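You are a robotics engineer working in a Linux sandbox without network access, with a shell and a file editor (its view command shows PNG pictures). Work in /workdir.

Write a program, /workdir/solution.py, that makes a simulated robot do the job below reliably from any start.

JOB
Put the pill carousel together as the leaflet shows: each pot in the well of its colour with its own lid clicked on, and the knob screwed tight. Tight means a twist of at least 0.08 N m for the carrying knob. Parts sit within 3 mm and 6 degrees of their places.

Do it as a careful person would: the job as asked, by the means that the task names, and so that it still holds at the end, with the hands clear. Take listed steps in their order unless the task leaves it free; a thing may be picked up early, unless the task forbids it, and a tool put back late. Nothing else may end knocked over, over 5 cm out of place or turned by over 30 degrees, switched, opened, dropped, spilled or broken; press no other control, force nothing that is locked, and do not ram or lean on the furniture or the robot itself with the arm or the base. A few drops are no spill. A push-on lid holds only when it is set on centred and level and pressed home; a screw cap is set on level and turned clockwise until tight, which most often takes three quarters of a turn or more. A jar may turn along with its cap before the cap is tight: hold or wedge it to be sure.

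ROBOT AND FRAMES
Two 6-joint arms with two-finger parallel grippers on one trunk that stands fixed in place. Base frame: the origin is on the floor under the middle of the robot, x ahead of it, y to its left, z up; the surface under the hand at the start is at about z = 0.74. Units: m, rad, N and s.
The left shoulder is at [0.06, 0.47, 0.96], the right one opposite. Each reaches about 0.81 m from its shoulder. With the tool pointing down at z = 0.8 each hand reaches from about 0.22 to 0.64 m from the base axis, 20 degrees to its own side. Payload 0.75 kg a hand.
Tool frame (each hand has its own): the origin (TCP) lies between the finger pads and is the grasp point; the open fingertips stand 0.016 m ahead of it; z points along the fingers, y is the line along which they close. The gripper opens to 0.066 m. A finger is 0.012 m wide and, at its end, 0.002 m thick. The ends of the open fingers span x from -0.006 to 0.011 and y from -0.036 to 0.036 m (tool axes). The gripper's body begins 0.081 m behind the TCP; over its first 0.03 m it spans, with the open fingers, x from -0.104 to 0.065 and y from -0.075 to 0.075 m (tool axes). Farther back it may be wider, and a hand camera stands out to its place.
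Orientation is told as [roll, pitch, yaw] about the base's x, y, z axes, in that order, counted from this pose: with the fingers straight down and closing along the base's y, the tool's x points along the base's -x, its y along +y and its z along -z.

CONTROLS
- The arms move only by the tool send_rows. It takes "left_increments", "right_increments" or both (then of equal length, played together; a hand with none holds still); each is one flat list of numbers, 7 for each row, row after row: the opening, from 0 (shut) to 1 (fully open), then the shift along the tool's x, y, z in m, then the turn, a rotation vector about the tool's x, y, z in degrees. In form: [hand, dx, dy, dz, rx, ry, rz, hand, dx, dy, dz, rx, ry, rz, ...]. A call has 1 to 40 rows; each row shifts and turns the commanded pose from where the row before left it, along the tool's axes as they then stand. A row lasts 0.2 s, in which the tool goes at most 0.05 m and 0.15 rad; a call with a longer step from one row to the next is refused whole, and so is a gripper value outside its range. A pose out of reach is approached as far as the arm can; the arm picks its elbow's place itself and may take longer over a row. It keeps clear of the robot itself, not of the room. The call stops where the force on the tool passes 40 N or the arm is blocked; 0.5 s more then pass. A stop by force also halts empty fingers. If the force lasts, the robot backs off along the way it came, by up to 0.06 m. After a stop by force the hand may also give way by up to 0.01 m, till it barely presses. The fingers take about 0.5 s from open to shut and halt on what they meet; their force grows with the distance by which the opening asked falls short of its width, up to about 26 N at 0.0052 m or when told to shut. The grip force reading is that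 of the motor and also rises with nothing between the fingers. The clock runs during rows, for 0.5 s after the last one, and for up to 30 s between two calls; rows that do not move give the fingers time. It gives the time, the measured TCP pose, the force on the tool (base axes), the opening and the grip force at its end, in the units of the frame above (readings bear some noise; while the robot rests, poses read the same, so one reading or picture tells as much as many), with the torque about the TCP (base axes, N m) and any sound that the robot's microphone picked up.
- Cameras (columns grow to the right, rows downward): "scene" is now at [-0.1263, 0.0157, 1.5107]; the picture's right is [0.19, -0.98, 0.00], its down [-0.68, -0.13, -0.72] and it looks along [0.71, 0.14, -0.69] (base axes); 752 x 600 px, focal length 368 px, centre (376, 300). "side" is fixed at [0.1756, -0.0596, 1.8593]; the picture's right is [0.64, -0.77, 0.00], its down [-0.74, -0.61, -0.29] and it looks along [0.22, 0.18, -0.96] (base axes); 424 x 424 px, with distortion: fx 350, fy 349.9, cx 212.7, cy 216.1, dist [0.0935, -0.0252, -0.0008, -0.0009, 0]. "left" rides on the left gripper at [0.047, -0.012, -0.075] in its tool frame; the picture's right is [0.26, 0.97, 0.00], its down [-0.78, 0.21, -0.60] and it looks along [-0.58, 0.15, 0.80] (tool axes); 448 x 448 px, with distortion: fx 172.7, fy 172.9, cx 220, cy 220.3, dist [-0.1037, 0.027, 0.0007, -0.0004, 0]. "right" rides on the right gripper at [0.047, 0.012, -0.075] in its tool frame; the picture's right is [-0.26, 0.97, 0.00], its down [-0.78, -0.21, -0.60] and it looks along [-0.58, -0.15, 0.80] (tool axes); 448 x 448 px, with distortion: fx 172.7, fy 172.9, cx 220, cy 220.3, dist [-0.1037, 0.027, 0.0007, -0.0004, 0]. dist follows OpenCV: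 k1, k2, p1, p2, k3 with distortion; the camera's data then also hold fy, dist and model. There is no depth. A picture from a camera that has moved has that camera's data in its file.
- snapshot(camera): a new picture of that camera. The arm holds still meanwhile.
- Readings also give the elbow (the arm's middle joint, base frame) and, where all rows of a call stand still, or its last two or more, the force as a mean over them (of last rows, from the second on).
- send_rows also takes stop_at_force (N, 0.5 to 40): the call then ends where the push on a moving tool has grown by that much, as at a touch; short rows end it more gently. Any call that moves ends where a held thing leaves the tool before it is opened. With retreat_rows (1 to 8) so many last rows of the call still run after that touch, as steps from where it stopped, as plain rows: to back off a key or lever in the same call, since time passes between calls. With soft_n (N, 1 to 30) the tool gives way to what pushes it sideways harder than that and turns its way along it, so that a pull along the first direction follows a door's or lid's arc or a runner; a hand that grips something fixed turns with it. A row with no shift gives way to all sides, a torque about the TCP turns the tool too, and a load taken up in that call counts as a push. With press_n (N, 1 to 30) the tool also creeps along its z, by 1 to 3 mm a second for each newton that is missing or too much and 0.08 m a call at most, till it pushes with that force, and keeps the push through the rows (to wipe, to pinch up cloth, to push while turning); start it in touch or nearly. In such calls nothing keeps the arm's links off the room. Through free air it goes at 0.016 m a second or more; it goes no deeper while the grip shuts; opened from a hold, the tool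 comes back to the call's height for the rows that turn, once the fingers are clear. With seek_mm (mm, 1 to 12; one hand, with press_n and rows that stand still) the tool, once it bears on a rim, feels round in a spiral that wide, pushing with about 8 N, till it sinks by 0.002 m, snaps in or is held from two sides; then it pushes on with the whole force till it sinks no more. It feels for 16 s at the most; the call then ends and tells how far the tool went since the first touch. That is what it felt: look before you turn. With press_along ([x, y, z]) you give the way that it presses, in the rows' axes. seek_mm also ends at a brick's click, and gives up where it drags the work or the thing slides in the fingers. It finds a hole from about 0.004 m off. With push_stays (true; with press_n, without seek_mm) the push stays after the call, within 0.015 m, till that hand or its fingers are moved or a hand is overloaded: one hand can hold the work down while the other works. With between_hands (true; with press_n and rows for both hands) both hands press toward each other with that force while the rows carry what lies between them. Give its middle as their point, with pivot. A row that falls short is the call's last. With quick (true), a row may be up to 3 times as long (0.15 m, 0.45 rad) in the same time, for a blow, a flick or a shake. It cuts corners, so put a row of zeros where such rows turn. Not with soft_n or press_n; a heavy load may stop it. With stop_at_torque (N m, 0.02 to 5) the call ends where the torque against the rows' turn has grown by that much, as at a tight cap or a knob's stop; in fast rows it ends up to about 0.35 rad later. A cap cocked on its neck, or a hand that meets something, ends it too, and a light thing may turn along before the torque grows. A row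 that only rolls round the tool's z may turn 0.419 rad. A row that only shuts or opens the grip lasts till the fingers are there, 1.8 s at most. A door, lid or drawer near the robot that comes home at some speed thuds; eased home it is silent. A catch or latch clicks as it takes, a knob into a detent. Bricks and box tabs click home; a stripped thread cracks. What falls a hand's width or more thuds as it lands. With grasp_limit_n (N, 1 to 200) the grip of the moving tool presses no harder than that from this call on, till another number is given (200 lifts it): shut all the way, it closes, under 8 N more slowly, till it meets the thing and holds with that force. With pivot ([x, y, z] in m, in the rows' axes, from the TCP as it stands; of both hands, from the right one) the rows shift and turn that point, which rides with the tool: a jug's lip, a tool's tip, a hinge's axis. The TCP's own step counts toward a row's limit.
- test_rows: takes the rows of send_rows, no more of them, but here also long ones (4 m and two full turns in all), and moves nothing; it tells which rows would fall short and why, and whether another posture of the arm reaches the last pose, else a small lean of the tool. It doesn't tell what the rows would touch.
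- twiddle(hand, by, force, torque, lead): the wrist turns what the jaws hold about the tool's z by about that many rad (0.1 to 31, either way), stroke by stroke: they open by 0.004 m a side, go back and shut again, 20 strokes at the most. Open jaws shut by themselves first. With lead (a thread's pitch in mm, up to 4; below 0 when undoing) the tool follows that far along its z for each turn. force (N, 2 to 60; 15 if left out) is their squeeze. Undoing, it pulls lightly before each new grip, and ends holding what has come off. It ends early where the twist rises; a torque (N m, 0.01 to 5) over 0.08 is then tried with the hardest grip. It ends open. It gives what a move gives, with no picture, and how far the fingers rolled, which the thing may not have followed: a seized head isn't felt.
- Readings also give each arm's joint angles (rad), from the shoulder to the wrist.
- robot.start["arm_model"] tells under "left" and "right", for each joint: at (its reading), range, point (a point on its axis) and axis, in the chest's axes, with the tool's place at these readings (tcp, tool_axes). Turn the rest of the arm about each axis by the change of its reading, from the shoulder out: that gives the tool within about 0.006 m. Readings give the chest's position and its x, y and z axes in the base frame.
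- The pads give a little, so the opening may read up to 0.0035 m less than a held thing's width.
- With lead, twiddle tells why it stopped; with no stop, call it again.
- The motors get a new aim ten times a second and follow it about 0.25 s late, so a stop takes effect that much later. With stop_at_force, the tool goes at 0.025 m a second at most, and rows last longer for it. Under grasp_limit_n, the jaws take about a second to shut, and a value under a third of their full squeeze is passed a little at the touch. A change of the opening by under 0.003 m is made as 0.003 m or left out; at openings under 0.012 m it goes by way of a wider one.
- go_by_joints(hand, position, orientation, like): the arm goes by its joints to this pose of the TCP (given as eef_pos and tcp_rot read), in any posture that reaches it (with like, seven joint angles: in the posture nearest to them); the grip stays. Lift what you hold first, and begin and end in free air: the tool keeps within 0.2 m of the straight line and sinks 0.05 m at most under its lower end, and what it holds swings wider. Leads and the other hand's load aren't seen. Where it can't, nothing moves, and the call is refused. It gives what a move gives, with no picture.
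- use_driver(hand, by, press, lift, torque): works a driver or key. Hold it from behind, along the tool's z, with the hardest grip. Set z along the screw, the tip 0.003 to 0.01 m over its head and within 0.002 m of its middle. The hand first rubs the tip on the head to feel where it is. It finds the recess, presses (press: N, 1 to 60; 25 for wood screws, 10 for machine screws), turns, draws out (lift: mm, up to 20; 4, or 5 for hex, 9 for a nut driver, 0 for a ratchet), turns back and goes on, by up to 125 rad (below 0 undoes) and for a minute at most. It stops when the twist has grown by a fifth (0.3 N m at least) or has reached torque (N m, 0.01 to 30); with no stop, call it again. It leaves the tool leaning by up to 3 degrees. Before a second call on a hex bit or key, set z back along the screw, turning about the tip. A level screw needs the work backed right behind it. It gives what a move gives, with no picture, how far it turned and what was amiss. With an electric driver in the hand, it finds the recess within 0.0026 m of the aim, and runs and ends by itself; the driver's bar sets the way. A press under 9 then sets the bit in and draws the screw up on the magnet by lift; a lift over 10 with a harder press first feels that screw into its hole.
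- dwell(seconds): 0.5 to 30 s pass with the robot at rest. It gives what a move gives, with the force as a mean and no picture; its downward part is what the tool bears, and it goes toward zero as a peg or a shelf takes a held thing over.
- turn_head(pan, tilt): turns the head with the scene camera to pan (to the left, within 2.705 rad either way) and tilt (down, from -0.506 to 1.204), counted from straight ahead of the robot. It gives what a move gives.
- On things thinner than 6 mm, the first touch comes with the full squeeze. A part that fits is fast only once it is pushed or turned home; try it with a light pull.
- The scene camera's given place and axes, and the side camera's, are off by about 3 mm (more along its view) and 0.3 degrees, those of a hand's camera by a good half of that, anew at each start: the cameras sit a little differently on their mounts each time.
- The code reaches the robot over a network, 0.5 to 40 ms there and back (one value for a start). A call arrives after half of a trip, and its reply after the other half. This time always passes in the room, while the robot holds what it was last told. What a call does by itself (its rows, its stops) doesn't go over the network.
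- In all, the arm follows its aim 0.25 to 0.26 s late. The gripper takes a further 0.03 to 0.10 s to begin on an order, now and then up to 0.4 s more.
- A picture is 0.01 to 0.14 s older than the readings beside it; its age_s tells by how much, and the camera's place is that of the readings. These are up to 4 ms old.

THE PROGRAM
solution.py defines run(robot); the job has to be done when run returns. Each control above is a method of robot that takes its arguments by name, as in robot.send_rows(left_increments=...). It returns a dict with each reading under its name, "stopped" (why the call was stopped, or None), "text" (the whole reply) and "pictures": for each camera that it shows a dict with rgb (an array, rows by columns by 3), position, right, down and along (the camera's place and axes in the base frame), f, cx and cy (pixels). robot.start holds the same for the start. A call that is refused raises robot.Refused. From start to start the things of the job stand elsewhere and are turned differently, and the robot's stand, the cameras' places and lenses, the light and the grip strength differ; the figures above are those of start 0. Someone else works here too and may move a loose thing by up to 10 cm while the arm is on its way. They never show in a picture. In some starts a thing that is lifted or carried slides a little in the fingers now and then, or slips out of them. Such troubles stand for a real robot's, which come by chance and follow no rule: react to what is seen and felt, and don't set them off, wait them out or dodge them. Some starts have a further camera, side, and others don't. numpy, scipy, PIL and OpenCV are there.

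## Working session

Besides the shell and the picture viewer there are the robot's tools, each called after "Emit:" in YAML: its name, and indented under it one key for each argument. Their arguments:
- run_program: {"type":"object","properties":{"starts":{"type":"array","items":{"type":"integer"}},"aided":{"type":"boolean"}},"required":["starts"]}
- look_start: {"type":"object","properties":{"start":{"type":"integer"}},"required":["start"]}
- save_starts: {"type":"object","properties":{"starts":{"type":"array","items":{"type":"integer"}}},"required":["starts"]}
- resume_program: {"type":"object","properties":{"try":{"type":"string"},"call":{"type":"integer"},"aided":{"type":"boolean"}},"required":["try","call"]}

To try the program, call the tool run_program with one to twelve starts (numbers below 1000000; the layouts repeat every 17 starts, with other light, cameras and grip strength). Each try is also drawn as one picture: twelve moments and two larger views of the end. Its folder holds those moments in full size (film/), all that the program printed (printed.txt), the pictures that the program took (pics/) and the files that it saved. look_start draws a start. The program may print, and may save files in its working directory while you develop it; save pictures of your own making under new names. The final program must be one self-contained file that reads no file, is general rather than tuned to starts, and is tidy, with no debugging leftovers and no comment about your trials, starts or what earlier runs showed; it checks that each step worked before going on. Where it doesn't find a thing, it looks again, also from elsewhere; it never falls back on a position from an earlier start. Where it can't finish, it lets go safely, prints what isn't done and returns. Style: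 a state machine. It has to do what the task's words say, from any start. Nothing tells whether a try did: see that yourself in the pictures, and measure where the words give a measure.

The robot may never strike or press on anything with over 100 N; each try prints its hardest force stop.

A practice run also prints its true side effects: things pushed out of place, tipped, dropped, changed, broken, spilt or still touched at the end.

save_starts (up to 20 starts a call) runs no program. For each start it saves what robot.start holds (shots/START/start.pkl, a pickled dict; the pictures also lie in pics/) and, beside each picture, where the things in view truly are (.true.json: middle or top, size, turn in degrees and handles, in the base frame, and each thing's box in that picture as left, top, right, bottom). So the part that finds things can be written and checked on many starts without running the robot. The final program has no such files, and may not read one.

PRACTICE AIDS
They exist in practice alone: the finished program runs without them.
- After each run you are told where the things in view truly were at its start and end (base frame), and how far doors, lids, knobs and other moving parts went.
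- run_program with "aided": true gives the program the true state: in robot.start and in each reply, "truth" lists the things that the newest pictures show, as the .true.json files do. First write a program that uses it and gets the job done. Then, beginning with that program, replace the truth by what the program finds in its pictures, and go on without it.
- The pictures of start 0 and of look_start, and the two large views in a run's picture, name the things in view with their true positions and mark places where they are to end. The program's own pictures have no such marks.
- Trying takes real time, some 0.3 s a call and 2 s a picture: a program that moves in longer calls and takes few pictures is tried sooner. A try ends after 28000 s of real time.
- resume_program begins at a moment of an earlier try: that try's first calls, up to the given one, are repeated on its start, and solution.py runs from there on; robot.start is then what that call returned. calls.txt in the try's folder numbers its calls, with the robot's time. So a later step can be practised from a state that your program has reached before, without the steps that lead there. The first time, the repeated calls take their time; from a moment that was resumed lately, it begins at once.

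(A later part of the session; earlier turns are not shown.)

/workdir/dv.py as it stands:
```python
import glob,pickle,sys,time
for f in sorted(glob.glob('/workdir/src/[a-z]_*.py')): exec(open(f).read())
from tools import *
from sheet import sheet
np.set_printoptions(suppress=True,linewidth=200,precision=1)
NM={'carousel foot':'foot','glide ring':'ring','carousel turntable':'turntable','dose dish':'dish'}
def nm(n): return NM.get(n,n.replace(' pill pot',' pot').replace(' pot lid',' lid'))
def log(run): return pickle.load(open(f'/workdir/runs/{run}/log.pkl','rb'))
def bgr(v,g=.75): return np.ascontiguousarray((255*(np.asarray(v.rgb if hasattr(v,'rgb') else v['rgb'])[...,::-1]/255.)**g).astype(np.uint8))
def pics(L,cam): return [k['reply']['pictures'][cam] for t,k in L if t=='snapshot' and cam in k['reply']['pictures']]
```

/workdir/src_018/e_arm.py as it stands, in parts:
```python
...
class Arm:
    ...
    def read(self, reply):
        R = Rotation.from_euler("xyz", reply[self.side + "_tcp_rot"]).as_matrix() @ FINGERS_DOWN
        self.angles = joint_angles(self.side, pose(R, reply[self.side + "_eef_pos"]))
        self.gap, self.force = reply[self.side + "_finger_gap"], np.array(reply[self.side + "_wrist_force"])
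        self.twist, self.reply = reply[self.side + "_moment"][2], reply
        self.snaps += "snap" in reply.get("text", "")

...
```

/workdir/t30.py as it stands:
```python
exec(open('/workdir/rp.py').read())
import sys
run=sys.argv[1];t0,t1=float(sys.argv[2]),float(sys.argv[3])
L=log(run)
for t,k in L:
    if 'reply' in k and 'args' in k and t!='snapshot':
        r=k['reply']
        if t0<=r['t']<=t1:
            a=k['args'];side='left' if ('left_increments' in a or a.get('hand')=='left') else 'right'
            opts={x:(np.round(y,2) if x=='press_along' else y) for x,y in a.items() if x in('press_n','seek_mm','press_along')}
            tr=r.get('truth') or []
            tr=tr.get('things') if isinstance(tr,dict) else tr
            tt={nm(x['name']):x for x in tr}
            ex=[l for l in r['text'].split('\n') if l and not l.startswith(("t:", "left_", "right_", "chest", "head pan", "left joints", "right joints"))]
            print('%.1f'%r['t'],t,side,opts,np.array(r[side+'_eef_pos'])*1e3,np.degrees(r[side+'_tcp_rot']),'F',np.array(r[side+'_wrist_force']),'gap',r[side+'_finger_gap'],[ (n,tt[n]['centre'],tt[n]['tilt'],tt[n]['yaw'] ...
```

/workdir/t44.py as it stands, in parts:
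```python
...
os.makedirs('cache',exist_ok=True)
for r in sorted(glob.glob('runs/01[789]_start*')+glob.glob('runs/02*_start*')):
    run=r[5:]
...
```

View /tmp/a.png

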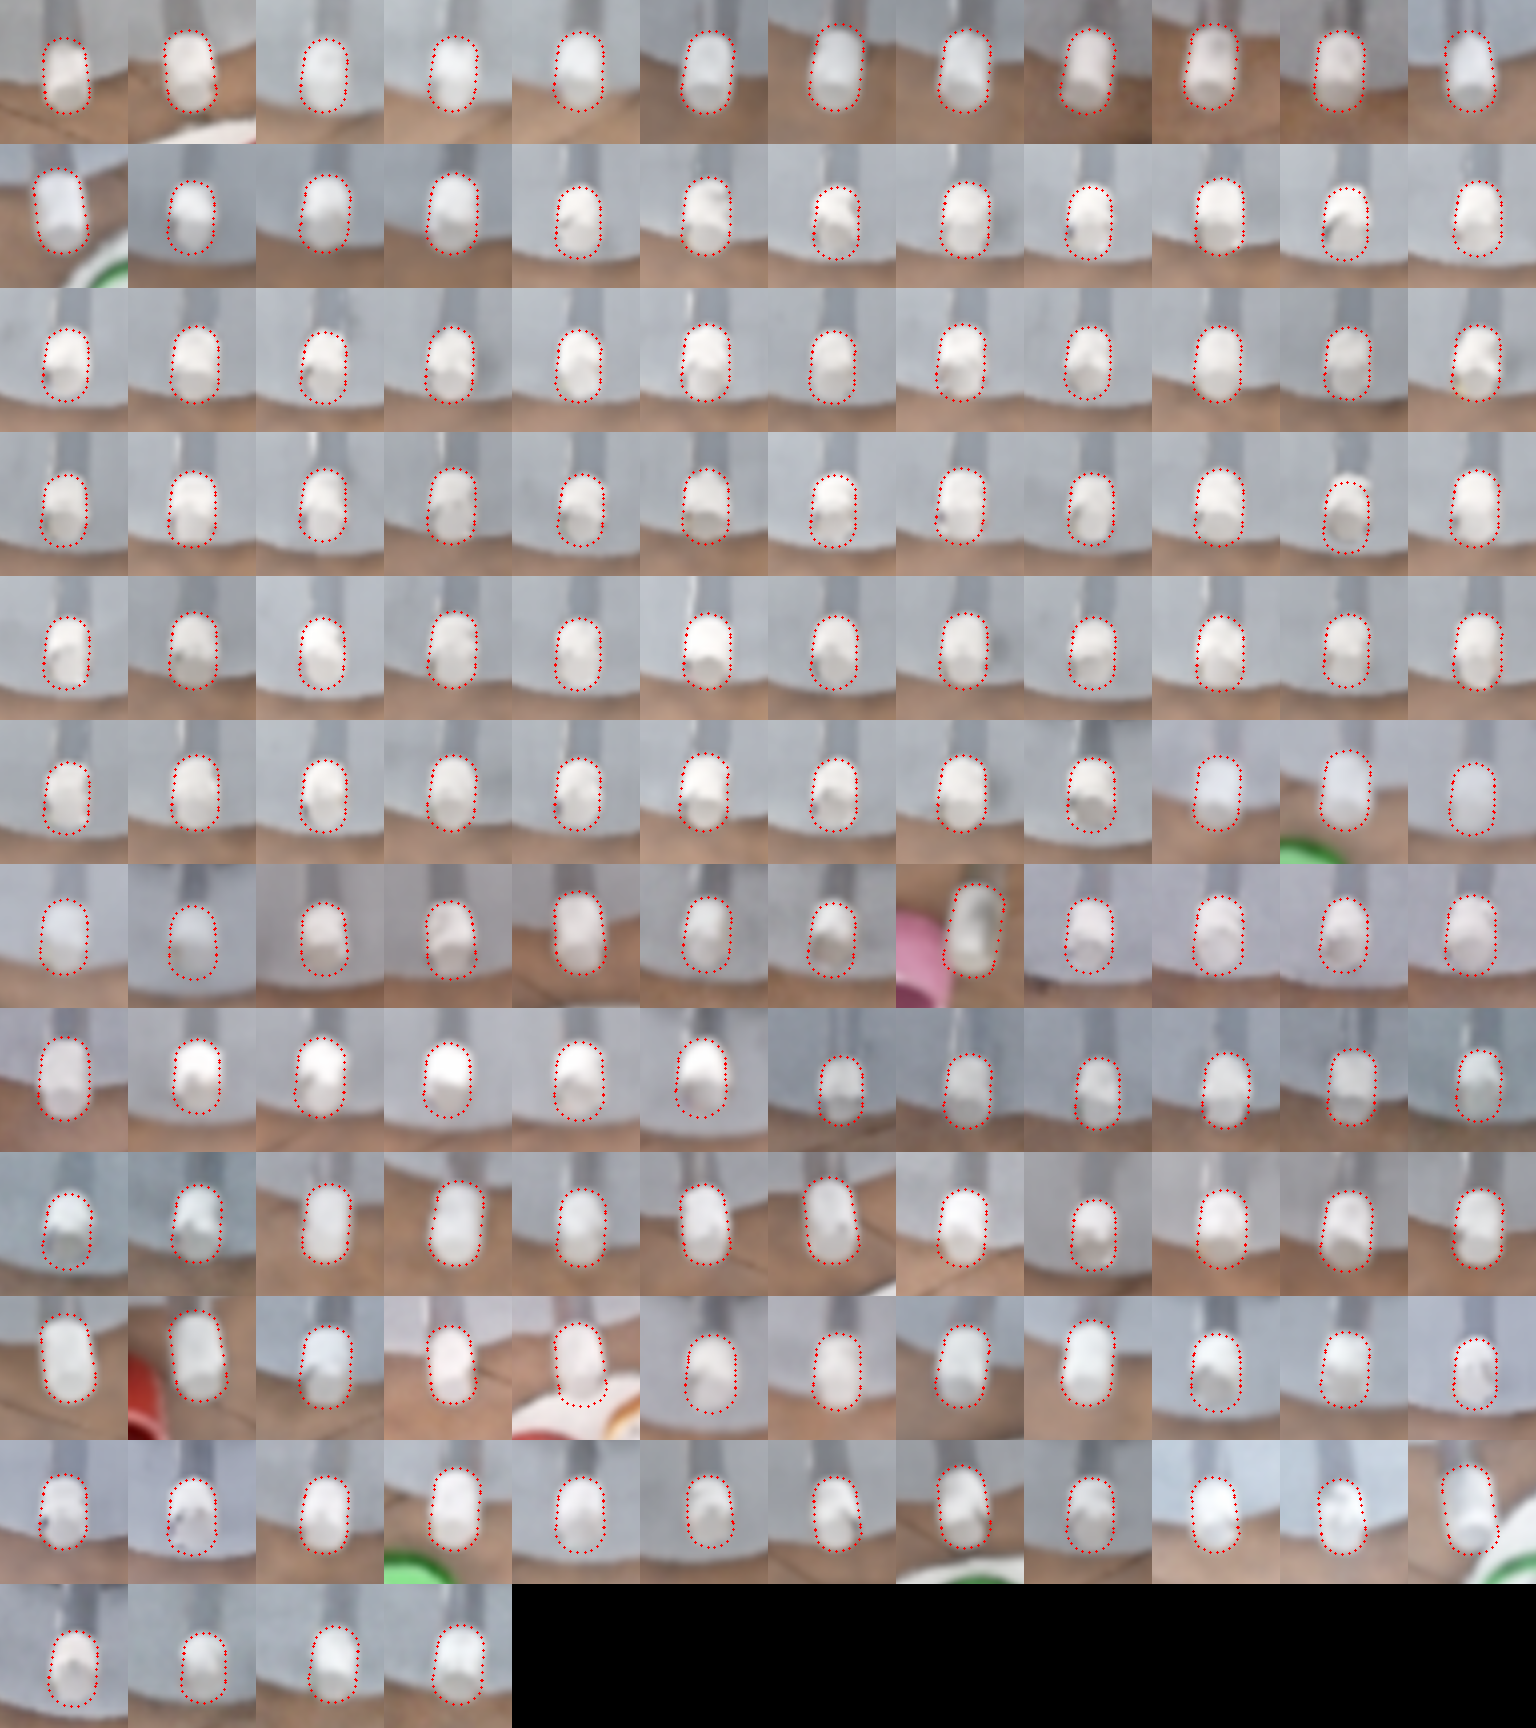

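```bash
cd /workdir && python3 t33.py 017 018 | grep -v "^0" | head -64 | cut -c1-150; for r in 017_start14 017_start15 017_start27 017_start9 018_start29 018_start33; do echo $r; grep -A9 "=== fit ring" runs/$r/dev.txt | grep -E "in hand|hover|down|sought" | cut -c1-230; done
```

```text
ring 27 ok 18 H [-0.6  0.1  3.5] [0.9 0.5 1.1] D [-0.7  0.2 -9.4] [0.6 0.6 1. ]
    017_start11 ('left', 0.2) [-0.6 -0.   2.5] [ -0.5   0.2 -10.2]
    017_start13 ('left', 0.3) [-1.7  0.9  1.8] [-0.2  0.5 -9.5]
    017_start14 ('left', 0.2) [-0.8 -0.7  1.6] [ 3.8 -0.   0.4]
    017_start15 ('left', 0.2) [1.7 0.1 5.8] [ 4.5 -0.1  1.6]
    017_start16 ('left', 0.1) [-0.1  0.1  3.7] [-0.4 -0.1 -9.8]
    017_start17 ('left', 0.1) [-0.4 -0.3  3.2] [ -1.   -0.3 -10.5]
    017_start20 ('right', 0.3) [-0.5 -0.2  3.9] [ -0.9   0.2 -11.1]
    017_start21 ('left', 0.6) [-0.  -0.4  4.6] [ 0.7  1.4 -9.2]
    017_start27 ('left', 0.2) [0.5 0.4 3.3] [5.  0.4 1.6]
    017_start5 ('left', 0.1) [-0.9  0.3  1.6] [-0.8  0.2 -9.5]
    017_start6 ('left', 0.2) [ 0.4 -0.1  3.5] [ 4.1 -0.1  0.5]
    017_start6 ('left', 0.2) [-0.4  0.2  2.8] [ 0.6  1.  -8.4]
    017_start9 ('left', 0.2) [ 1.5 -0.7  4.7] [2.8 0.3 0.3]
    018_start18 ('left', 0.2) [-1.4  0.6  3.7] [-0.9  1.  -9.4]
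    018_start19 ('left', 0.2) [-0.6 -1.1  3.6] [-1.1  0.6 -8.9]
    018_start23 ('left', 0.2) [-0.3  0.1  3.8] [ 0.3  0.6 -8.8]
    018_start24 ('left', 0.2) [-2.3  0.4  3.5] [-0.4  0.6 -8.8]
    018_start25 ('left', 0.2) [-0.6  0.5  2.8] [-1.1 -0.1 -9.9]
    018_start29 ('left', 0.1) [-1.1 -0.3  2.5] [1.7 0.1 0.4]
    018_start31 ('left', 0.1) [ 0.  -0.9  5.9] [ -1.4  -0.1 -10.3]
    018_start33 ('left', 0.1) [-1.2  0.4  3.4] [2.7 0.6 2.5]
    018_start34 ('left', 0.1) [-1.1 -0.4  4.3] [ -1.6   0.  -10.4]
    018_start37 ('right', 0.3) [-1.   0.2  3.9] [-0.8  0.2 -8.8]
    018_start38 ('right', 0.5) [-1.2 -0.4  5.2] [ 0.1 -0.6 -8.5]
    018_start40 ('left', 0.2) [-0.8  0.3  4.7] [2.2 0.  0.3]
    018_start40 ('left', 0.2) [-0.8  0.3  2.3] [ 2.9  0.3 -0.3]
    018_start40 ('left', 0.2) [-0.6  0.4  2.6] [-0.1  1.9 -6.4]
turntable 26 ok 22 H [-0.8 -0.   2.8] [0.5 0.4 0.9] D [-0.6  0.3 -9.8] [0.4 0.7 0.9]
pot 168 ok 166 H [-0.6  0.   3.3] [0.9 0.6 1.2] D [ 0.2  0.2 -7.7] [0.7 0.8 0.7]
lid 168 ok 150 H [-0.5  0.   3.3] [1.4 4.5 2.4] D [ 0.1 -0.2 -7.1] [1.7 4.6 0.9]
long column 23 ok 21 H [-0.7 -0.2  3.2] [0.8 0.4 0.9] D [-0.5  0.2 -9.2] [0.7 0.5 1.4]
dish 22 ok 20 H [-0.7 -0.1  3.2] [0.7 0.4 1. ] D [-0.1  0.2 -9. ] [0.5 0.6 0.9]
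short column 22 ok 20 H [-0.7  0.1  3.5] [0.8 0.5 1.2] D [-0.3  0.1 -9.7] [0.6 0.5 0.9]
knob 25 ok 18 H [-0.6 -0.   3.8] [0.8 0.5 0.9] D [ 0.4  0.2 -3.8] [0.4 0.6 0.3]
    017_start11 ('left', 0.0) [ 0.  -0.6  2.8] [-0.2  0.8 -2.7]
    017_start13 ('left', 0.0) [-0.3 -0.1  2.9] [ 0.5  0.2 -3.8]
    017_start14 ('left', 0.0) [ 0.1 -0.5  3.5] [ 0.5 -1.1 -3.1]
    017_start15 ('left', 0.0) [-0.8 -0.   1.7] [ 0.5  0.6 -3.7]
    017_start16 ('left', 0.0) [-0.1  0.6  3.8] [ 0.3 -0.1 -4.3]
    017_start17 ('left', 0.0) [-0.1 -0.5  2.8] [ 0.4  0.2 -3.8]
    017_start20 ('left', 0.0) [-0.4  0.1  2.7] [-0.1 -0.4 -3.9]
    017_start21 ('left', 0.0) [-0.6  0.3  2.7] [ 0.8  1.2 -4.4]
    017_start27 ('left', 0.0) [0.3 0.2 4.5] [-0.1  0.1 -4.1]
    017_start5 ('left', 0.0) [0.9 1.  4.4] [ 0.4  0.1 -3.8]
    017_start9 ('left', 0.0) [-0.9 -0.6  3.6] [ 1.8 -1.5  1.6]
    017_start9 ('left', 0.0) [-0.5  0.2  3.6] [ 0.7  0.8 -2.5]
    017_start9 ('left', 0.0) [ 0.3 -0.7  4.6] [ 0.9  0.1 -3.4]
    018_start18 ('left', 0.0) [-0.4 -0.1  4.2] [ 0.6  0.8 -3.7]
    018_start19 ('left', 0.0) [-1.1  0.9  2.7] [-0.5  0.9 -3.9]
    018_start23 ('left', 0.0) [-1.5  0.1  4.6] [ 0.7  0.8 -3. ]
    018_start24 ('left', 0.0) [-1.4  0.2  4.5] [ 0.4  0.9 -4.2]
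    018_start29 ('right', 0.0) [-1.2 -0.   3.2] [-0.6  0.2 -4. ]
    018_start31 ('left', 0.0) [1.2 0.2 4. ] [-0.2 -0.  -3.5]
    018_start33 ('left', 0.0) [-2.7 -0.3  4.2] [ 0.4 -0.5 -3.8]
    018_start34 ('left', 0.0) [-0.6  0.   5. ] [-0.1  0.6 -3.4]
    018_start37 ('left', 0.0) [-1.1 -0.3  3.8] [ 0.1  0.2 -3.5]
    018_start38 ('left', 0.0) [-0.8 -0.8  5.1] [ 1.5 -0.6  0.2]
    018_start40 ('left', 0.0) [-1.1 -0.5  4.6] [ 0.2 -0.8  0.2]
    018_start40 ('left', 0.0) [-1.2  0.1  4.8] [ 1.8 -0.2  0. ]
lid [ 1.2 -1.3 -2.  -2.1 -2.2 -2.3 -2.3 -2.5 -2.5 -2.5 -2.6 -2.7 -2.8 -2.8 -2.9 -2.9 -2.9 -3.  -3.  -3.3 -3.4 -4.8 -5.5 -6.2 -6.2 -6.3 -6.5 -6.5 -6.5 
 -6.7 -6.7 -6.7 -6.7 -6.7 -6.7 -6.7 -6.7 -6.7 -6.7 -6.7 -6.7 -6.8 -6.8 -6.8 -6.8 -6.8 -6.8 -6.8 -6.8 -6.8]
pot [-0.2 -2.3 -3.6 -4.2 -4.5 -5.2 -5.7 -6.3 -6.4 -6.4 -6.6 -6.8 -6.8 -6.9 -7.  -7.  -7.1 -7.1 -7.1 -7.1 -7.1 -7.1 -7.1 -7.1 -7.2 -7.2 -7.2 -7.2 -7.2 
 -7.3 -7.3 -7.4 -7.4 -7.4 -7.4 -7.4 -7.4 -7.4 -7.4 -7.4 -7.4 -7.4 -7.4 -7.4 -7.4 -7.5 -7.5 -7.5 -7.5 -7.5]
017_start14
[121.7] in hand ring q 0.80 [-0.  0. -0.] slid q 0.81 [-0.54  0.52  0.36  0.   -0.   -3.58] T[0.474, 0.11, 0.887]/0/46.0
[125.8] hover [-0.8  -0.72  1.59]
[127.3] down [ 3.84 -0.02  0.42] [ 3.  -2.7 15.1]
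[134.3] sought [ -0.71  -1.93 -11.23] T[0.471, 0.108, 0.863]/2/46.0 T[0.472, 0.107, 0.806]/0/97.0
017_start15
[124.9] in hand ring q 0.85 [-0.  0. -0.] slid q 0.88 [-0.59  0.12 -0.14  0.   -0.   -0.54] T[0.439, 0.059, 0.886]/0/-45.0
[129.0] hover [1.73 0.07 5.81]
[130.8] down [ 4.47 -0.09  1.55] [ 2.3 -1.5 17. ]
[138.7] sought [ -1.26   0.45 -10.26] T[0.441, 0.06, 0.863]/1/-45.0 T[0.441, 0.059, 0.806]/0/-91.0
017_start27
[131.1] in hand ring q 0.88 [-0. -0.  0.] slid q 0.88 [-0.69  0.16  0.54  0.   -0.   -2.8 ] T[0.436, 0.106, 0.886]/0/33.0
[132.3] hover [0.47 0.41 3.32]
[134.0] down [4.99 0.44 1.61] [ 2.9 -2.8 17.2]
[146.1] sought [ -1.89  -0.03 -75.75] T[0.433, 0.106, 0.798]/1/33.0 T[0.433, 0.106, 0.806]/0/172.0
017_start9
[98.4] in hand ring q 0.74 [-0. -0. -0.] slid q 0.88 [-0.24 -0.47 -0.34  0.   -0.    0.12] T[0.452, 0.079, 0.887]/0/41.0
[102.3] hover [ 1.52 -0.67  4.7 ]
[104.0] down [2.78 0.26 0.34] [ 0.2 -0.6 12.2]
[107.9] sought [ -0.05   0.7  -10.31] T[0.451, 0.078, 0.863]/11/41.0 T[0.451, 0.078, 0.806]/0/179.0
018_start29
[158.2] in hand ring q 0.79 [-0.  0. -0.] slid q 0.80 [-0.82  0.51  0.79 -0.    0.    0.35] T[0.36, 0.011, 0.886]/0/-60.0
[159.5] hover [-1.15 -0.26  2.47]
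[161.1] down [1.72 0.13 0.39] [-0.5  0.  13.8]
[165.4] sought [  1.34   1.88 -11.78] T[0.365, 0.01, 0.863]/1/-59.0 T[0.365, 0.011, 0.806]/0/-164.0
018_start33
[102.4] in hand ring q 0.84 [-0. -0. -0.] slid q 0.86 [-0.17 -0.04  0.02  0.   -0.   -0.65] T[0.4, 0.031, 0.886]/0/-67.0
[105.5] hover [-1.19  0.39  3.44]
[107.2] down [2.66 0.6  2.48] [ 0.3  0.2 15.1]
[114.8] sought [-2.24 -0.63 -9.58] T[0.4, 0.032, 0.863]/0/-66.0 T[0.4, 0.031, 0.806]/0/-91.0
```

```bash
cd /workdir && grep -n "=== fit knob" runs/018_start40/dev.txt; awk '/=== fit knob/{f=1} f' runs/018_start40/dev.txt | head -60 | cut -c1-220; awk '/=== fit knob/{f=1} f' runs/018_start34/dev.txt | head -70 | cut -c1-200
```

```text
515:[944.9] === fit knob
525:[969.5] === fit knob
[944.9] === fit knob
[944.9] carousel from the head 0.90 [-1.71  0.08 -0.   -0.   -0.   -4.36]
[949.2] in hand knob q 0.93 [-0.  0. -0.] slid q 0.88 [ 0.22 -0.33 -0.57 -0.   -0.    0.32] 
[949.2] locate foot q 0.73 [  0.07  -0.52  -0.37  -0.64   1.96 -10.14] z 0.7378
[952.3] hover [-1.05 -0.5   4.64]
[953.8] down [ 0.21 -0.76  0.23] [-3.7  2.1 11.6]
[968.7]    >> send_rows None ['the left tool went since the first touch: [-0.0036, -0.0093, -0.0002]']
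[969.5] sought [ 2.52 -9.96  0.6 ]  T[0.473, 0.103, 0.805]/0/85.0
[969.5] !! Setback the knob did not go in
[969.5] === recover knob
[969.5] === fit knob
[969.5] carousel from the head 0.88 [-1.7   0.59 -0.   -0.    0.    5.2 ]
[971.1] in hand knob q 0.97 [-0. -0. -0.] slid q 0.95 [ 0.05 -0.1  -0.32 -0.   -0.    0.34] 
[971.1] locate foot q 0.72 [ 0.2   0.18 -0.48 -0.64  1.7   1.84] z 0.7377
[972.4] hover [-1.17  0.07  4.84]
[974.1] down [ 1.75 -0.16  0.04] [ 5.7 -4.9 14.7]
[986.8]    >> send_rows stopped in row 3 (left hand): it sank and bears again, or is held from two sides; the commanded pose is now the measured one ['the left tool went since the first touch: [0.0009, 0.0017, -0.0044]',
[987.5] sought [ 1.19  1.66 -3.97]  T[0.473, 0.103, 0.806]/0/85.0
[987.5] === start_screwing knob
[987.5] === screw knob
[991.1] rolled 2.75 0.0 0.0339 free 32.8
[991.1] === regrip knob
[995.9] knob q 0.65 [  8.4  -14.15 111.09] T[0.474, 0.103, 0.778]/0/-173.0
[999.1] === screw knob
[1002.2] rolled -2.15 -0.03 0.0341 free -47.3
[1005.4] rolled -1.58 0.16 0.0341 free -47.9
[1006.5] rolled -1.53 0.23 0.0341 free -48.5
[1007.6] rolled -1.48 0.19 0.0341 free -48.5
[1008.7] rolled -1.41 0.08 0.0341 free -48.6
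[1011.9]    >> send_rows stopped in row 9 (left hand): the torque grew by the amount asked; the commanded pose is now the measured one ['stopped in row 9 (left hand): the torque grew by the amount asked; the commanded po
[1012.6] rolled -0.88 0.02 0.0341 free -48.7
[1013.8] tight 0.27 [  0.     0.   110.71]
[1013.8] === release knob
[1016.4]    >> send_rows None ['heard: thud']
[1016.4] === check knob
[1016.4] locate foot q 0.72 [ -6.76  14.59  -0.05  -2.62   1.71 -11.13] z 0.7381
[1016.4] seated knob q 0.00 [0. 0. 0. 0. 0. 0.]  T[0.474, 0.104, 0.778]/0/-174.0
[1019.7] locate foot q 0.61 [-1.19 -0.05 -0.63 -2.05  2.41  1.56] z 0.7376
[1019.7] seated knob q 0.00 [0. 0. 0. 0. 0. 0.]  T[0.474, 0.104, 0.778]/0/-174.0
[1019.7] !! Setback the knob is not at its place
[1019.7] === recover knob
[1022.3] === start knob
[1023.8] === survey knob
[1029.1] carousel from the head 0.96 [-1.48  0.31 -0.   -0.    0.    0.39]
[1029.1]   new place foot [-1.48  0.31 -0.   -0.    0.    0.39]
[1032.1] === search knob
[1032.1] missing ['knob']
[1037.8] locate foot q 0.79 [ 1.8  -0.4  -0.3  -1.78  3.73  0.61] z 0.7379
[1037.8] seated knob q 0.00 [0. 0. 0. 0. 0. 0.]  T[0.474, 0.104, 0.778]/0/-174.0
[1077.8] !! Setback not found: knob
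[1077.8] === recover knob
[1081.0] === start knob
[1082.4] === survey knob
[1085.8] carousel from the head 0.93 [-1.83  0.29 -0.   -0.    0.    0.19]
[1085.8]   new place foot [-1.83  0.29 -0.   -0.    0.    0.19]
[1088.8] === search knob
[1088.8] missing ['knob']
[1095.8] locate foot q 0.93 [ 0.14  0.81 -0.2  -1.29 -1.65 -6.91] z 0.7380
[1095.8] seated knob q 0.00 [0. 0. 0. 0. 0. 0.]  T[0.474, 0.104, 0.778]/0/-174.0
[1143.5] !! Setback not found: knob
[817.5] === fit knob
[817.5] carousel from the head 0.93 [-1.17 -0.47 -0.   -0.   -0.    8.2 ]
[821.8] in hand knob q 1.00 [-0.  0. -0.] slid q 0.97 [ 0.29 -0.29 -0.67 -0.   -0.    0.21] 
[821.8] locate foot q 0.75 [ 0.14 -0.09 -0.02 -0.64  1.29 -3.96] z 0.7393
[823.2] hover [-0.55  0.    4.99]
[824.9] down [-0.14  0.56 -3.4 ] [ 0.6  1.8 10.5]
[824.9] === start_screwing knob
[824.9] === screw knob
[828.5] rolled 2.74 0.03 0.0342 free 35.7
[828.5] === regrip knob
[833.4] knob q 0.82 [ -2.01   1.71 126.73] T[0.418, 0.101, 0.778]/0/-172.0
[835.8] === screw knob
[843.8] rolled 2.75 0.0 0.0347 free 31.3
[843.8] === regrip knob
[848.7] knob q 0.90 [ -2.64   1.54 125.26] T[0.416, 0.102, 0.778]/0/-175.0
[850.2] === screw knob
[856.5] rolled 2.74 0.03 0.034 free 23.9
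[856.5] === regrip knob
[861.7] knob q 0.87 [ -0.09  -0.03 124.02] T[0.415, 0.102, 0.778]/0/-175.0
[863.1] === screw knob
[869.5] rolled 2.74 0.02 0.0348 free 17.7
[869.5] === regrip knob
[874.4] knob q 0.80 [  0.39   0.09 122.76] T[0.416, 0.103, 0.778]/0/-175.0
[875.9] === screw knob
[882.2] rolled 2.74 0.0 0.0338 free 11.3
[882.2] === regrip knob
[887.2] knob q 0.80 [ -0.2    0.4  121.39] T[0.416, 0.103, 0.778]/0/-175.0
[888.6] === screw knob
[896.0] rolled 1.71 0.05 0.0348 free 4.5
[898.3] rolled 2.29 0.04 0.0348 free 0.0
[900.3] rolled 2.74 -0.01 0.0348 free -0.6
[900.3] === regrip knob
[905.3] knob q 0.88 [  0.29  -0.22 120.88] T[0.416, 0.103, 0.778]/0/-175.0
[906.7] === screw knob
[909.7]    >> send_rows stopped in row 9 (left hand): the torque grew by the amount asked; the commanded pose is now the measured one ['stopped in row 9 (left hand): the torque grew by the amount aske
[910.5] rolled -1.68 -0.06 0.0338 free 1.9
[911.6] rolled -1.64 0.05 0.0338 free 0.8
[913.3] rolled -0.84 0.04 0.0338 free 0.8
[915.6] rolled -0.25 0.03 0.0338 free 0.0
[918.0] rolled 0.34 0.07 0.0338 free -0.6
[920.3] rolled 0.93 0.08 0.0338 free -1.2
[922.6] rolled 1.52 0.06 0.0338 free -1.8
[925.0] rolled 2.11 0.06 0.0338 free -2.4
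[927.5] rolled 2.71 0.01 0.0338 free -2.9
[927.5] === regrip knob
[932.5] knob q 0.84 [  0.35  -0.29 119.67] T[0.416, 0.103, 0.778]/0/-175.0
[933.9] === screw knob
[936.5]    >> send_rows stopped in row 8 (left hand): the torque grew by the amount asked; the commanded pose is now the measured one ['stopped in row 8 (left hand): the torque grew by the amount aske
[937.2] rolled -2.33 -0.07 0.0348 free -4.2
[938.4] rolled -2.29 0.05 0.0348 free -4.6
[940.8] rolled -1.69 0.06 0.0348 free -4.6
[943.1] rolled -1.10 0.04 0.0349 free -5.2
[946.1]    >> send_rows stopped in row 9 (left hand): the torque grew by the amount asked; the commanded pose is now the measured one ['stopped in row 9 (left hand): the torque grew by the amount aske
[946.8] rolled -0.54 -0.04 0.0348 free -5.8
[948.0] tight 0.35 [  0.     0.   119.23]
[948.0] === release knob
[950.5] === check knob
[950.5] locate foot q 0.80 [  0.72  -1.     0.24  -3.09   1.72 -54.04] z 0.7395
[950.5] seated knob q 0.94 [ -0.11   0.45   1.01 -26.25 -24.48  -0.  ]  T[0.416, 0.103, 0.778]/0/-175.0
[950.5] === plan knob
[950.5] STATE 546 knob
[950.5] === stop knob
```

```bash
cd /workdir && python3 t30.py 018_start40 972 996 | cut -c1-170; echo; python3 t30.py 018_start34 823 834 | cut -c1-170; cat > t46.py <<'E'
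exec(open('/workdir/rp.py').read())
import re
for r in sorted(glob.glob('runs/01[78]_start*')+glob.glob('runs/019_start*')+glob.glob('runs/02*_start*')):
    txt=open(r+'/dev.txt').read()
    ts=[float(x) for x in re.findall(r'\[([\d.]+)\] === start_screwing',txt)]
    if not ts: continue
    L=log(r[5:]);t0=ts[0]
    R=[(t,k) for t,k in L if 'args' in k and t!='snapshot']
    i=max(j for j,(t,k) in enumerate(R) if k['reply']['t']<=t0+.06)
    side='left' if 'left_increments' in R[i+1][1]['args'] else 'right'
    P=[np.array(R[j][1]['reply'][side+'_eef_pos'])*1e3 for j in range(i,i+3)]
    F=[R[j][1]['reply'][side+'_wrist_force'][2] for j in range(i,i+3)]
    kn=re.findall(r'knob q ([\d.]+) \[(.*?)\]',txt[txt.index('start_screwing'):])
    kn=[np.array(b.split(),float) for a,b in kn if len(b.split())==3]
    print(r[5:],'stroke',P[1]-P[0],'open',P[2]-P[1],'Fz',F,'knob',kn[0],[round(k[2],1) for k in kn[1:]])
E
python3 t46.py
```

```text
972.4 send_rows left {} [473.5  99.7 892. ] [  6.4  -0.1 -45.5] F [ 10.2 -10.5  -1.2] gap 0.0341 [] []
974.1 send_rows left {} [475.2  97.6 887.2] [  6.4  -0.9 -45.8] F [ 5.7 -4.9 14.7] gap 0.0341 [] []
986.8 send_rows left {'press_n': 3, 'press_along': array([ 0. , -0.1,  1. ]), 'seek_mm': 5} [476.2  99.4 882.9] [  6.2  -1.  -46.4] F [ 4.6 -4.2  3.3] gap 0.0341 [] ['the
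987.5 go_by_joints left {} [476.   99.4 883.1] [  6.2  -0.9 -46.4] F [-10.    8.7  -7.9] gap 0.0341 [] []
991.1 send_rows left {} [477.1  98.1 889.3] [ -5.5   3.4 157.6] F [-8.9  7.5 -1.4] gap 0.0339 [] []
992.4 send_rows left {} [477.2  97.9 888.6] [ -5.5   3.3 157.3] F [ 4.5 -3.8  2.6] gap 0.0528 [] []
995.9 send_rows left {} [477.2  98.  888.5] [ -6.3  -1.7 112.7] F [-2.5  2.3  0.1] gap 0.0528 [] []

823.2 send_rows left {} [418.9  99.3 890.8] [  1.3   0.7 -47.7] F [ 1.8 -1.1  3.5] gap 0.0344 [] []
824.9 send_rows left {} [419.5  99.4 882.4] [  1.4   0.5 -47.6] F [ 0.6  1.8 10.5] gap 0.0343 [] []
828.5 send_rows left {} [419.2  99.5 882.2] [ -1.5   0.  156.2] F [-3.7  4.5 -6.6] gap 0.0342 [] []
829.8 send_rows left {} [418.8  99.1 882.2] [ -1.4   0.  155.7] F [ 1.2 -1.6 -1.6] gap 0.0522 [] []
833.4 send_rows left {} [419.6  99.1 882.9] [ -1.1  -0.9 110.4] F [ 6.3 -7.2 -0.3] gap 0.0522 [] []
017_start11 stroke [ 0.5  0.1 -0.1] open [0. 0. 0.] Fz [2.9, -2.1, 1.9] knob [  3.2   6.2 126.3] [np.float64(126.3), np.float64(124.8), np.float64(123.7), np.float64(123.1), np.float64(121.7), np.float64(120.5)]
017_start13 stroke [ 0.7  0.2 -0.2] open [-0.5  0.7  0.3] Fz [12.1, -5.1, -2.9] knob [ -1.5   0.5 125.7] [np.float64(125.0), np.float64(123.5), np.float64(122.6), np.float64(122.0), np.float64(120.8), np.float64(119.3)]
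017_start14 stroke [-1.3 -0.9 -0.1] open [0.5 0.3 0.2] Fz [13.4, -4.6, -1.1] knob [ -5.8  -1.3 126.7] [np.float64(125.6), np.float64(124.9), np.float64(123.7), np.float64(122.2), np.float64(121.2), np.float64(120.0)]
017_start15 stroke [-0.2  0.1 -0.2] open [-0.3 -0.4  0.2] Fz [11.8, -0.6, -1.6] knob [ -1.    0.3 126.9] [np.float64(125.7), np.float64(124.7), np.float64(123.3), np.float64(122.7), np.float64(121.5), np.float64(119.5)]
017_start16 stroke [-0.2 -0.1 -0.3] open [0.2 0.1 0. ] Fz [7.3, 1.2, -0.7] knob [ -2.6   0.7 126.5] [np.float64(125.1), np.float64(124.2), np.float64(123.5), np.float64(121.6), np.float64(120.8), np.float64(119.1)]
017_start17 stroke [ 0.8 -0.2 -0.4] open [0.  0.  0.1] Fz [11.9, -0.8, -1.4] knob [ -1.6   0.2 125.9] [np.float64(124.6), np.float64(123.6), np.float64(123.1), np.float64(122.1), np.float64(121.2), np.float64(120.1)]
017_start20 stroke [-1.2 -0.1 -0.6] open [0.  0.  0.1] Fz [14.8, -3.3, -0.9] knob [ -4.5   1.8 125.8] [np.float64(124.8), np.float64(123.7), np.float64(123.2), np.float64(120.8), np.float64(120.4), np.float64(119.7)]
017_start21 stroke [ 0.4  0.7 -0.2] open [0.2 0.4 4.3] Fz [11.2, -1.0, -2.9] knob [ -2.    3.  125.4] [np.float64(124.4), np.float64(123.7), np.float64(122.3), np.float64(120.9), np.float64(121.1), np.float64(119.0)]
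017_start27 stroke [-2.1  0.6 -0.3] open [ 0.5 -0.4  0.1] Fz [13.1, -3.3, -0.9] knob [ -1.7  -0.4 126.3] [np.float64(125.2), np.float64(124.0), np.float64(122.4), np.float64(121.7), np.float64(120.6), np.float64(119.5)]
017_start5 stroke [-1.5  0.2 -0.3] open [ 0.9 -0.5  0.2] Fz [12.0, -0.5, -0.4] knob [ -1.4  -0.5 126.6] [np.float64(125.4), np.float64(123.9), np.float64(123.0), np.float64(122.4), np.float64(120.9), np.float64(119.9)]
017_start9 stroke [ 0.1 -0.2 -0.2] open [-0.1 -0.7  0.2] Fz [12.8, -0.9, -2.0] knob [ -1.4   0.4 127.4] [np.float64(125.8), np.float64(125.1), np.float64(123.5), np.float64(123.0), np.float64(122.1), np.float64(120.3)]
018_start18 stroke [ 0.2  0.1 -0.1] open [ 0.  -0.4  1.4] Fz [11.3, -2.9, -3.2] knob [ -0.4   1.2 125.9] [np.float64(125.5), np.float64(123.9), np.float64(123.0), np.float64(121.3), np.float64(120.6), np.float64(119.9)]
018_start19 stroke [-0.3  0.1 -0.5] open [-0.1  0.3 -0.4] Fz [8.3, 2.1, -1.5] knob [ -3.1   3.1 126.1] [np.float64(123.9), np.float64(123.4), np.float64(121.7), np.float64(121.9), np.float64(120.4), np.float64(118.8)]
018_start23 stroke [ 0.4  1.3 -0.5] open [-0.4 -0.9  0.1] Fz [9.5, -2.6, 0.5] knob [ -0.1   1.4 126.9] [np.float64(126.2), np.float64(125.3), np.float64(123.4), np.float64(123.0), np.float64(121.8), np.float64(120.0)]
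018_start24 stroke [-1.   1.4 -0.1] open [ 1.2 -1.1  2.6] Fz [8.6, -4.9, -3.2] knob [ -2.5   3.3 126.4] [np.float64(124.9), np.float64(122.8), np.float64(122.1), np.float64(122.0), np.float64(120.2), np.float64(119.4)]
018_start29 stroke [-3.9  0.5 -0.6] open [0.7 0.9 2.9] Fz [8.8, 1.9, -2.3] knob [ -4.9   2.4 126.2] [np.float64(125.1), np.float64(124.0), np.float64(123.0), np.float64(122.2), np.float64(121.1), np.float64(119.4)]
018_start31 stroke [-2.7  0.3 -0.4] open [ 1.2 -0.2  1.1] Fz [13.7, -1.8, -2.3] knob [ -1.4  -0.3 126.5] [np.float64(125.1), np.float64(124.4), np.float64(122.6), np.float64(122.0), np.float64(120.9), np.float64(119.7)]
018_start33 stroke [-2.1 -1.  -0.3] open [ 0.2 -0.2 -0.1] Fz [13.9, -4.9, -0.5] knob [ -1.5  -2.8 126.8] [np.float64(125.6), np.float64(125.1), np.float64(123.2), np.float64(123.1), np.float64(121.2), np.float64(120.1)]
018_start34 stroke [-0.3  0.1 -0.2] open [-0.4 -0.4  0. ] Fz [10.5, -6.6, -1.6] knob [ -2.    1.7 126.7] [np.float64(125.3), np.float64(124.0), np.float64(122.8), np.float64(121.4), np.float64(120.9), np.float64(119.7)]
018_start37 stroke [-0.5 -0.5 -0.4] open [0.  0.  0.1] Fz [14.1, -3.3, -1.8] knob [ -3.3   2.1 126. ] [np.float64(125.2), np.float64(124.8), np.float64(123.3), np.float64(122.7), np.float64(121.1), np.float64(119.9)]
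018_start38 stroke [ 0.6  0.9 -0.5] open [ 0.3 -0.3  0.2] Fz [-1.1, 2.0, -1.2] knob [ -1.7   2.8 126. ] [np.float64(125.2), np.float64(124.4), np.float64(122.2), np.float64(121.3), np.float64(120.2), np.float64(119.1)]
018_start40 stroke [ 1.1 -1.3  6.2] open [ 0.1 -0.2 -0.7] Fz [-7.9, -1.4, 2.6] knob [  8.4 -14.2 111.1] []
```

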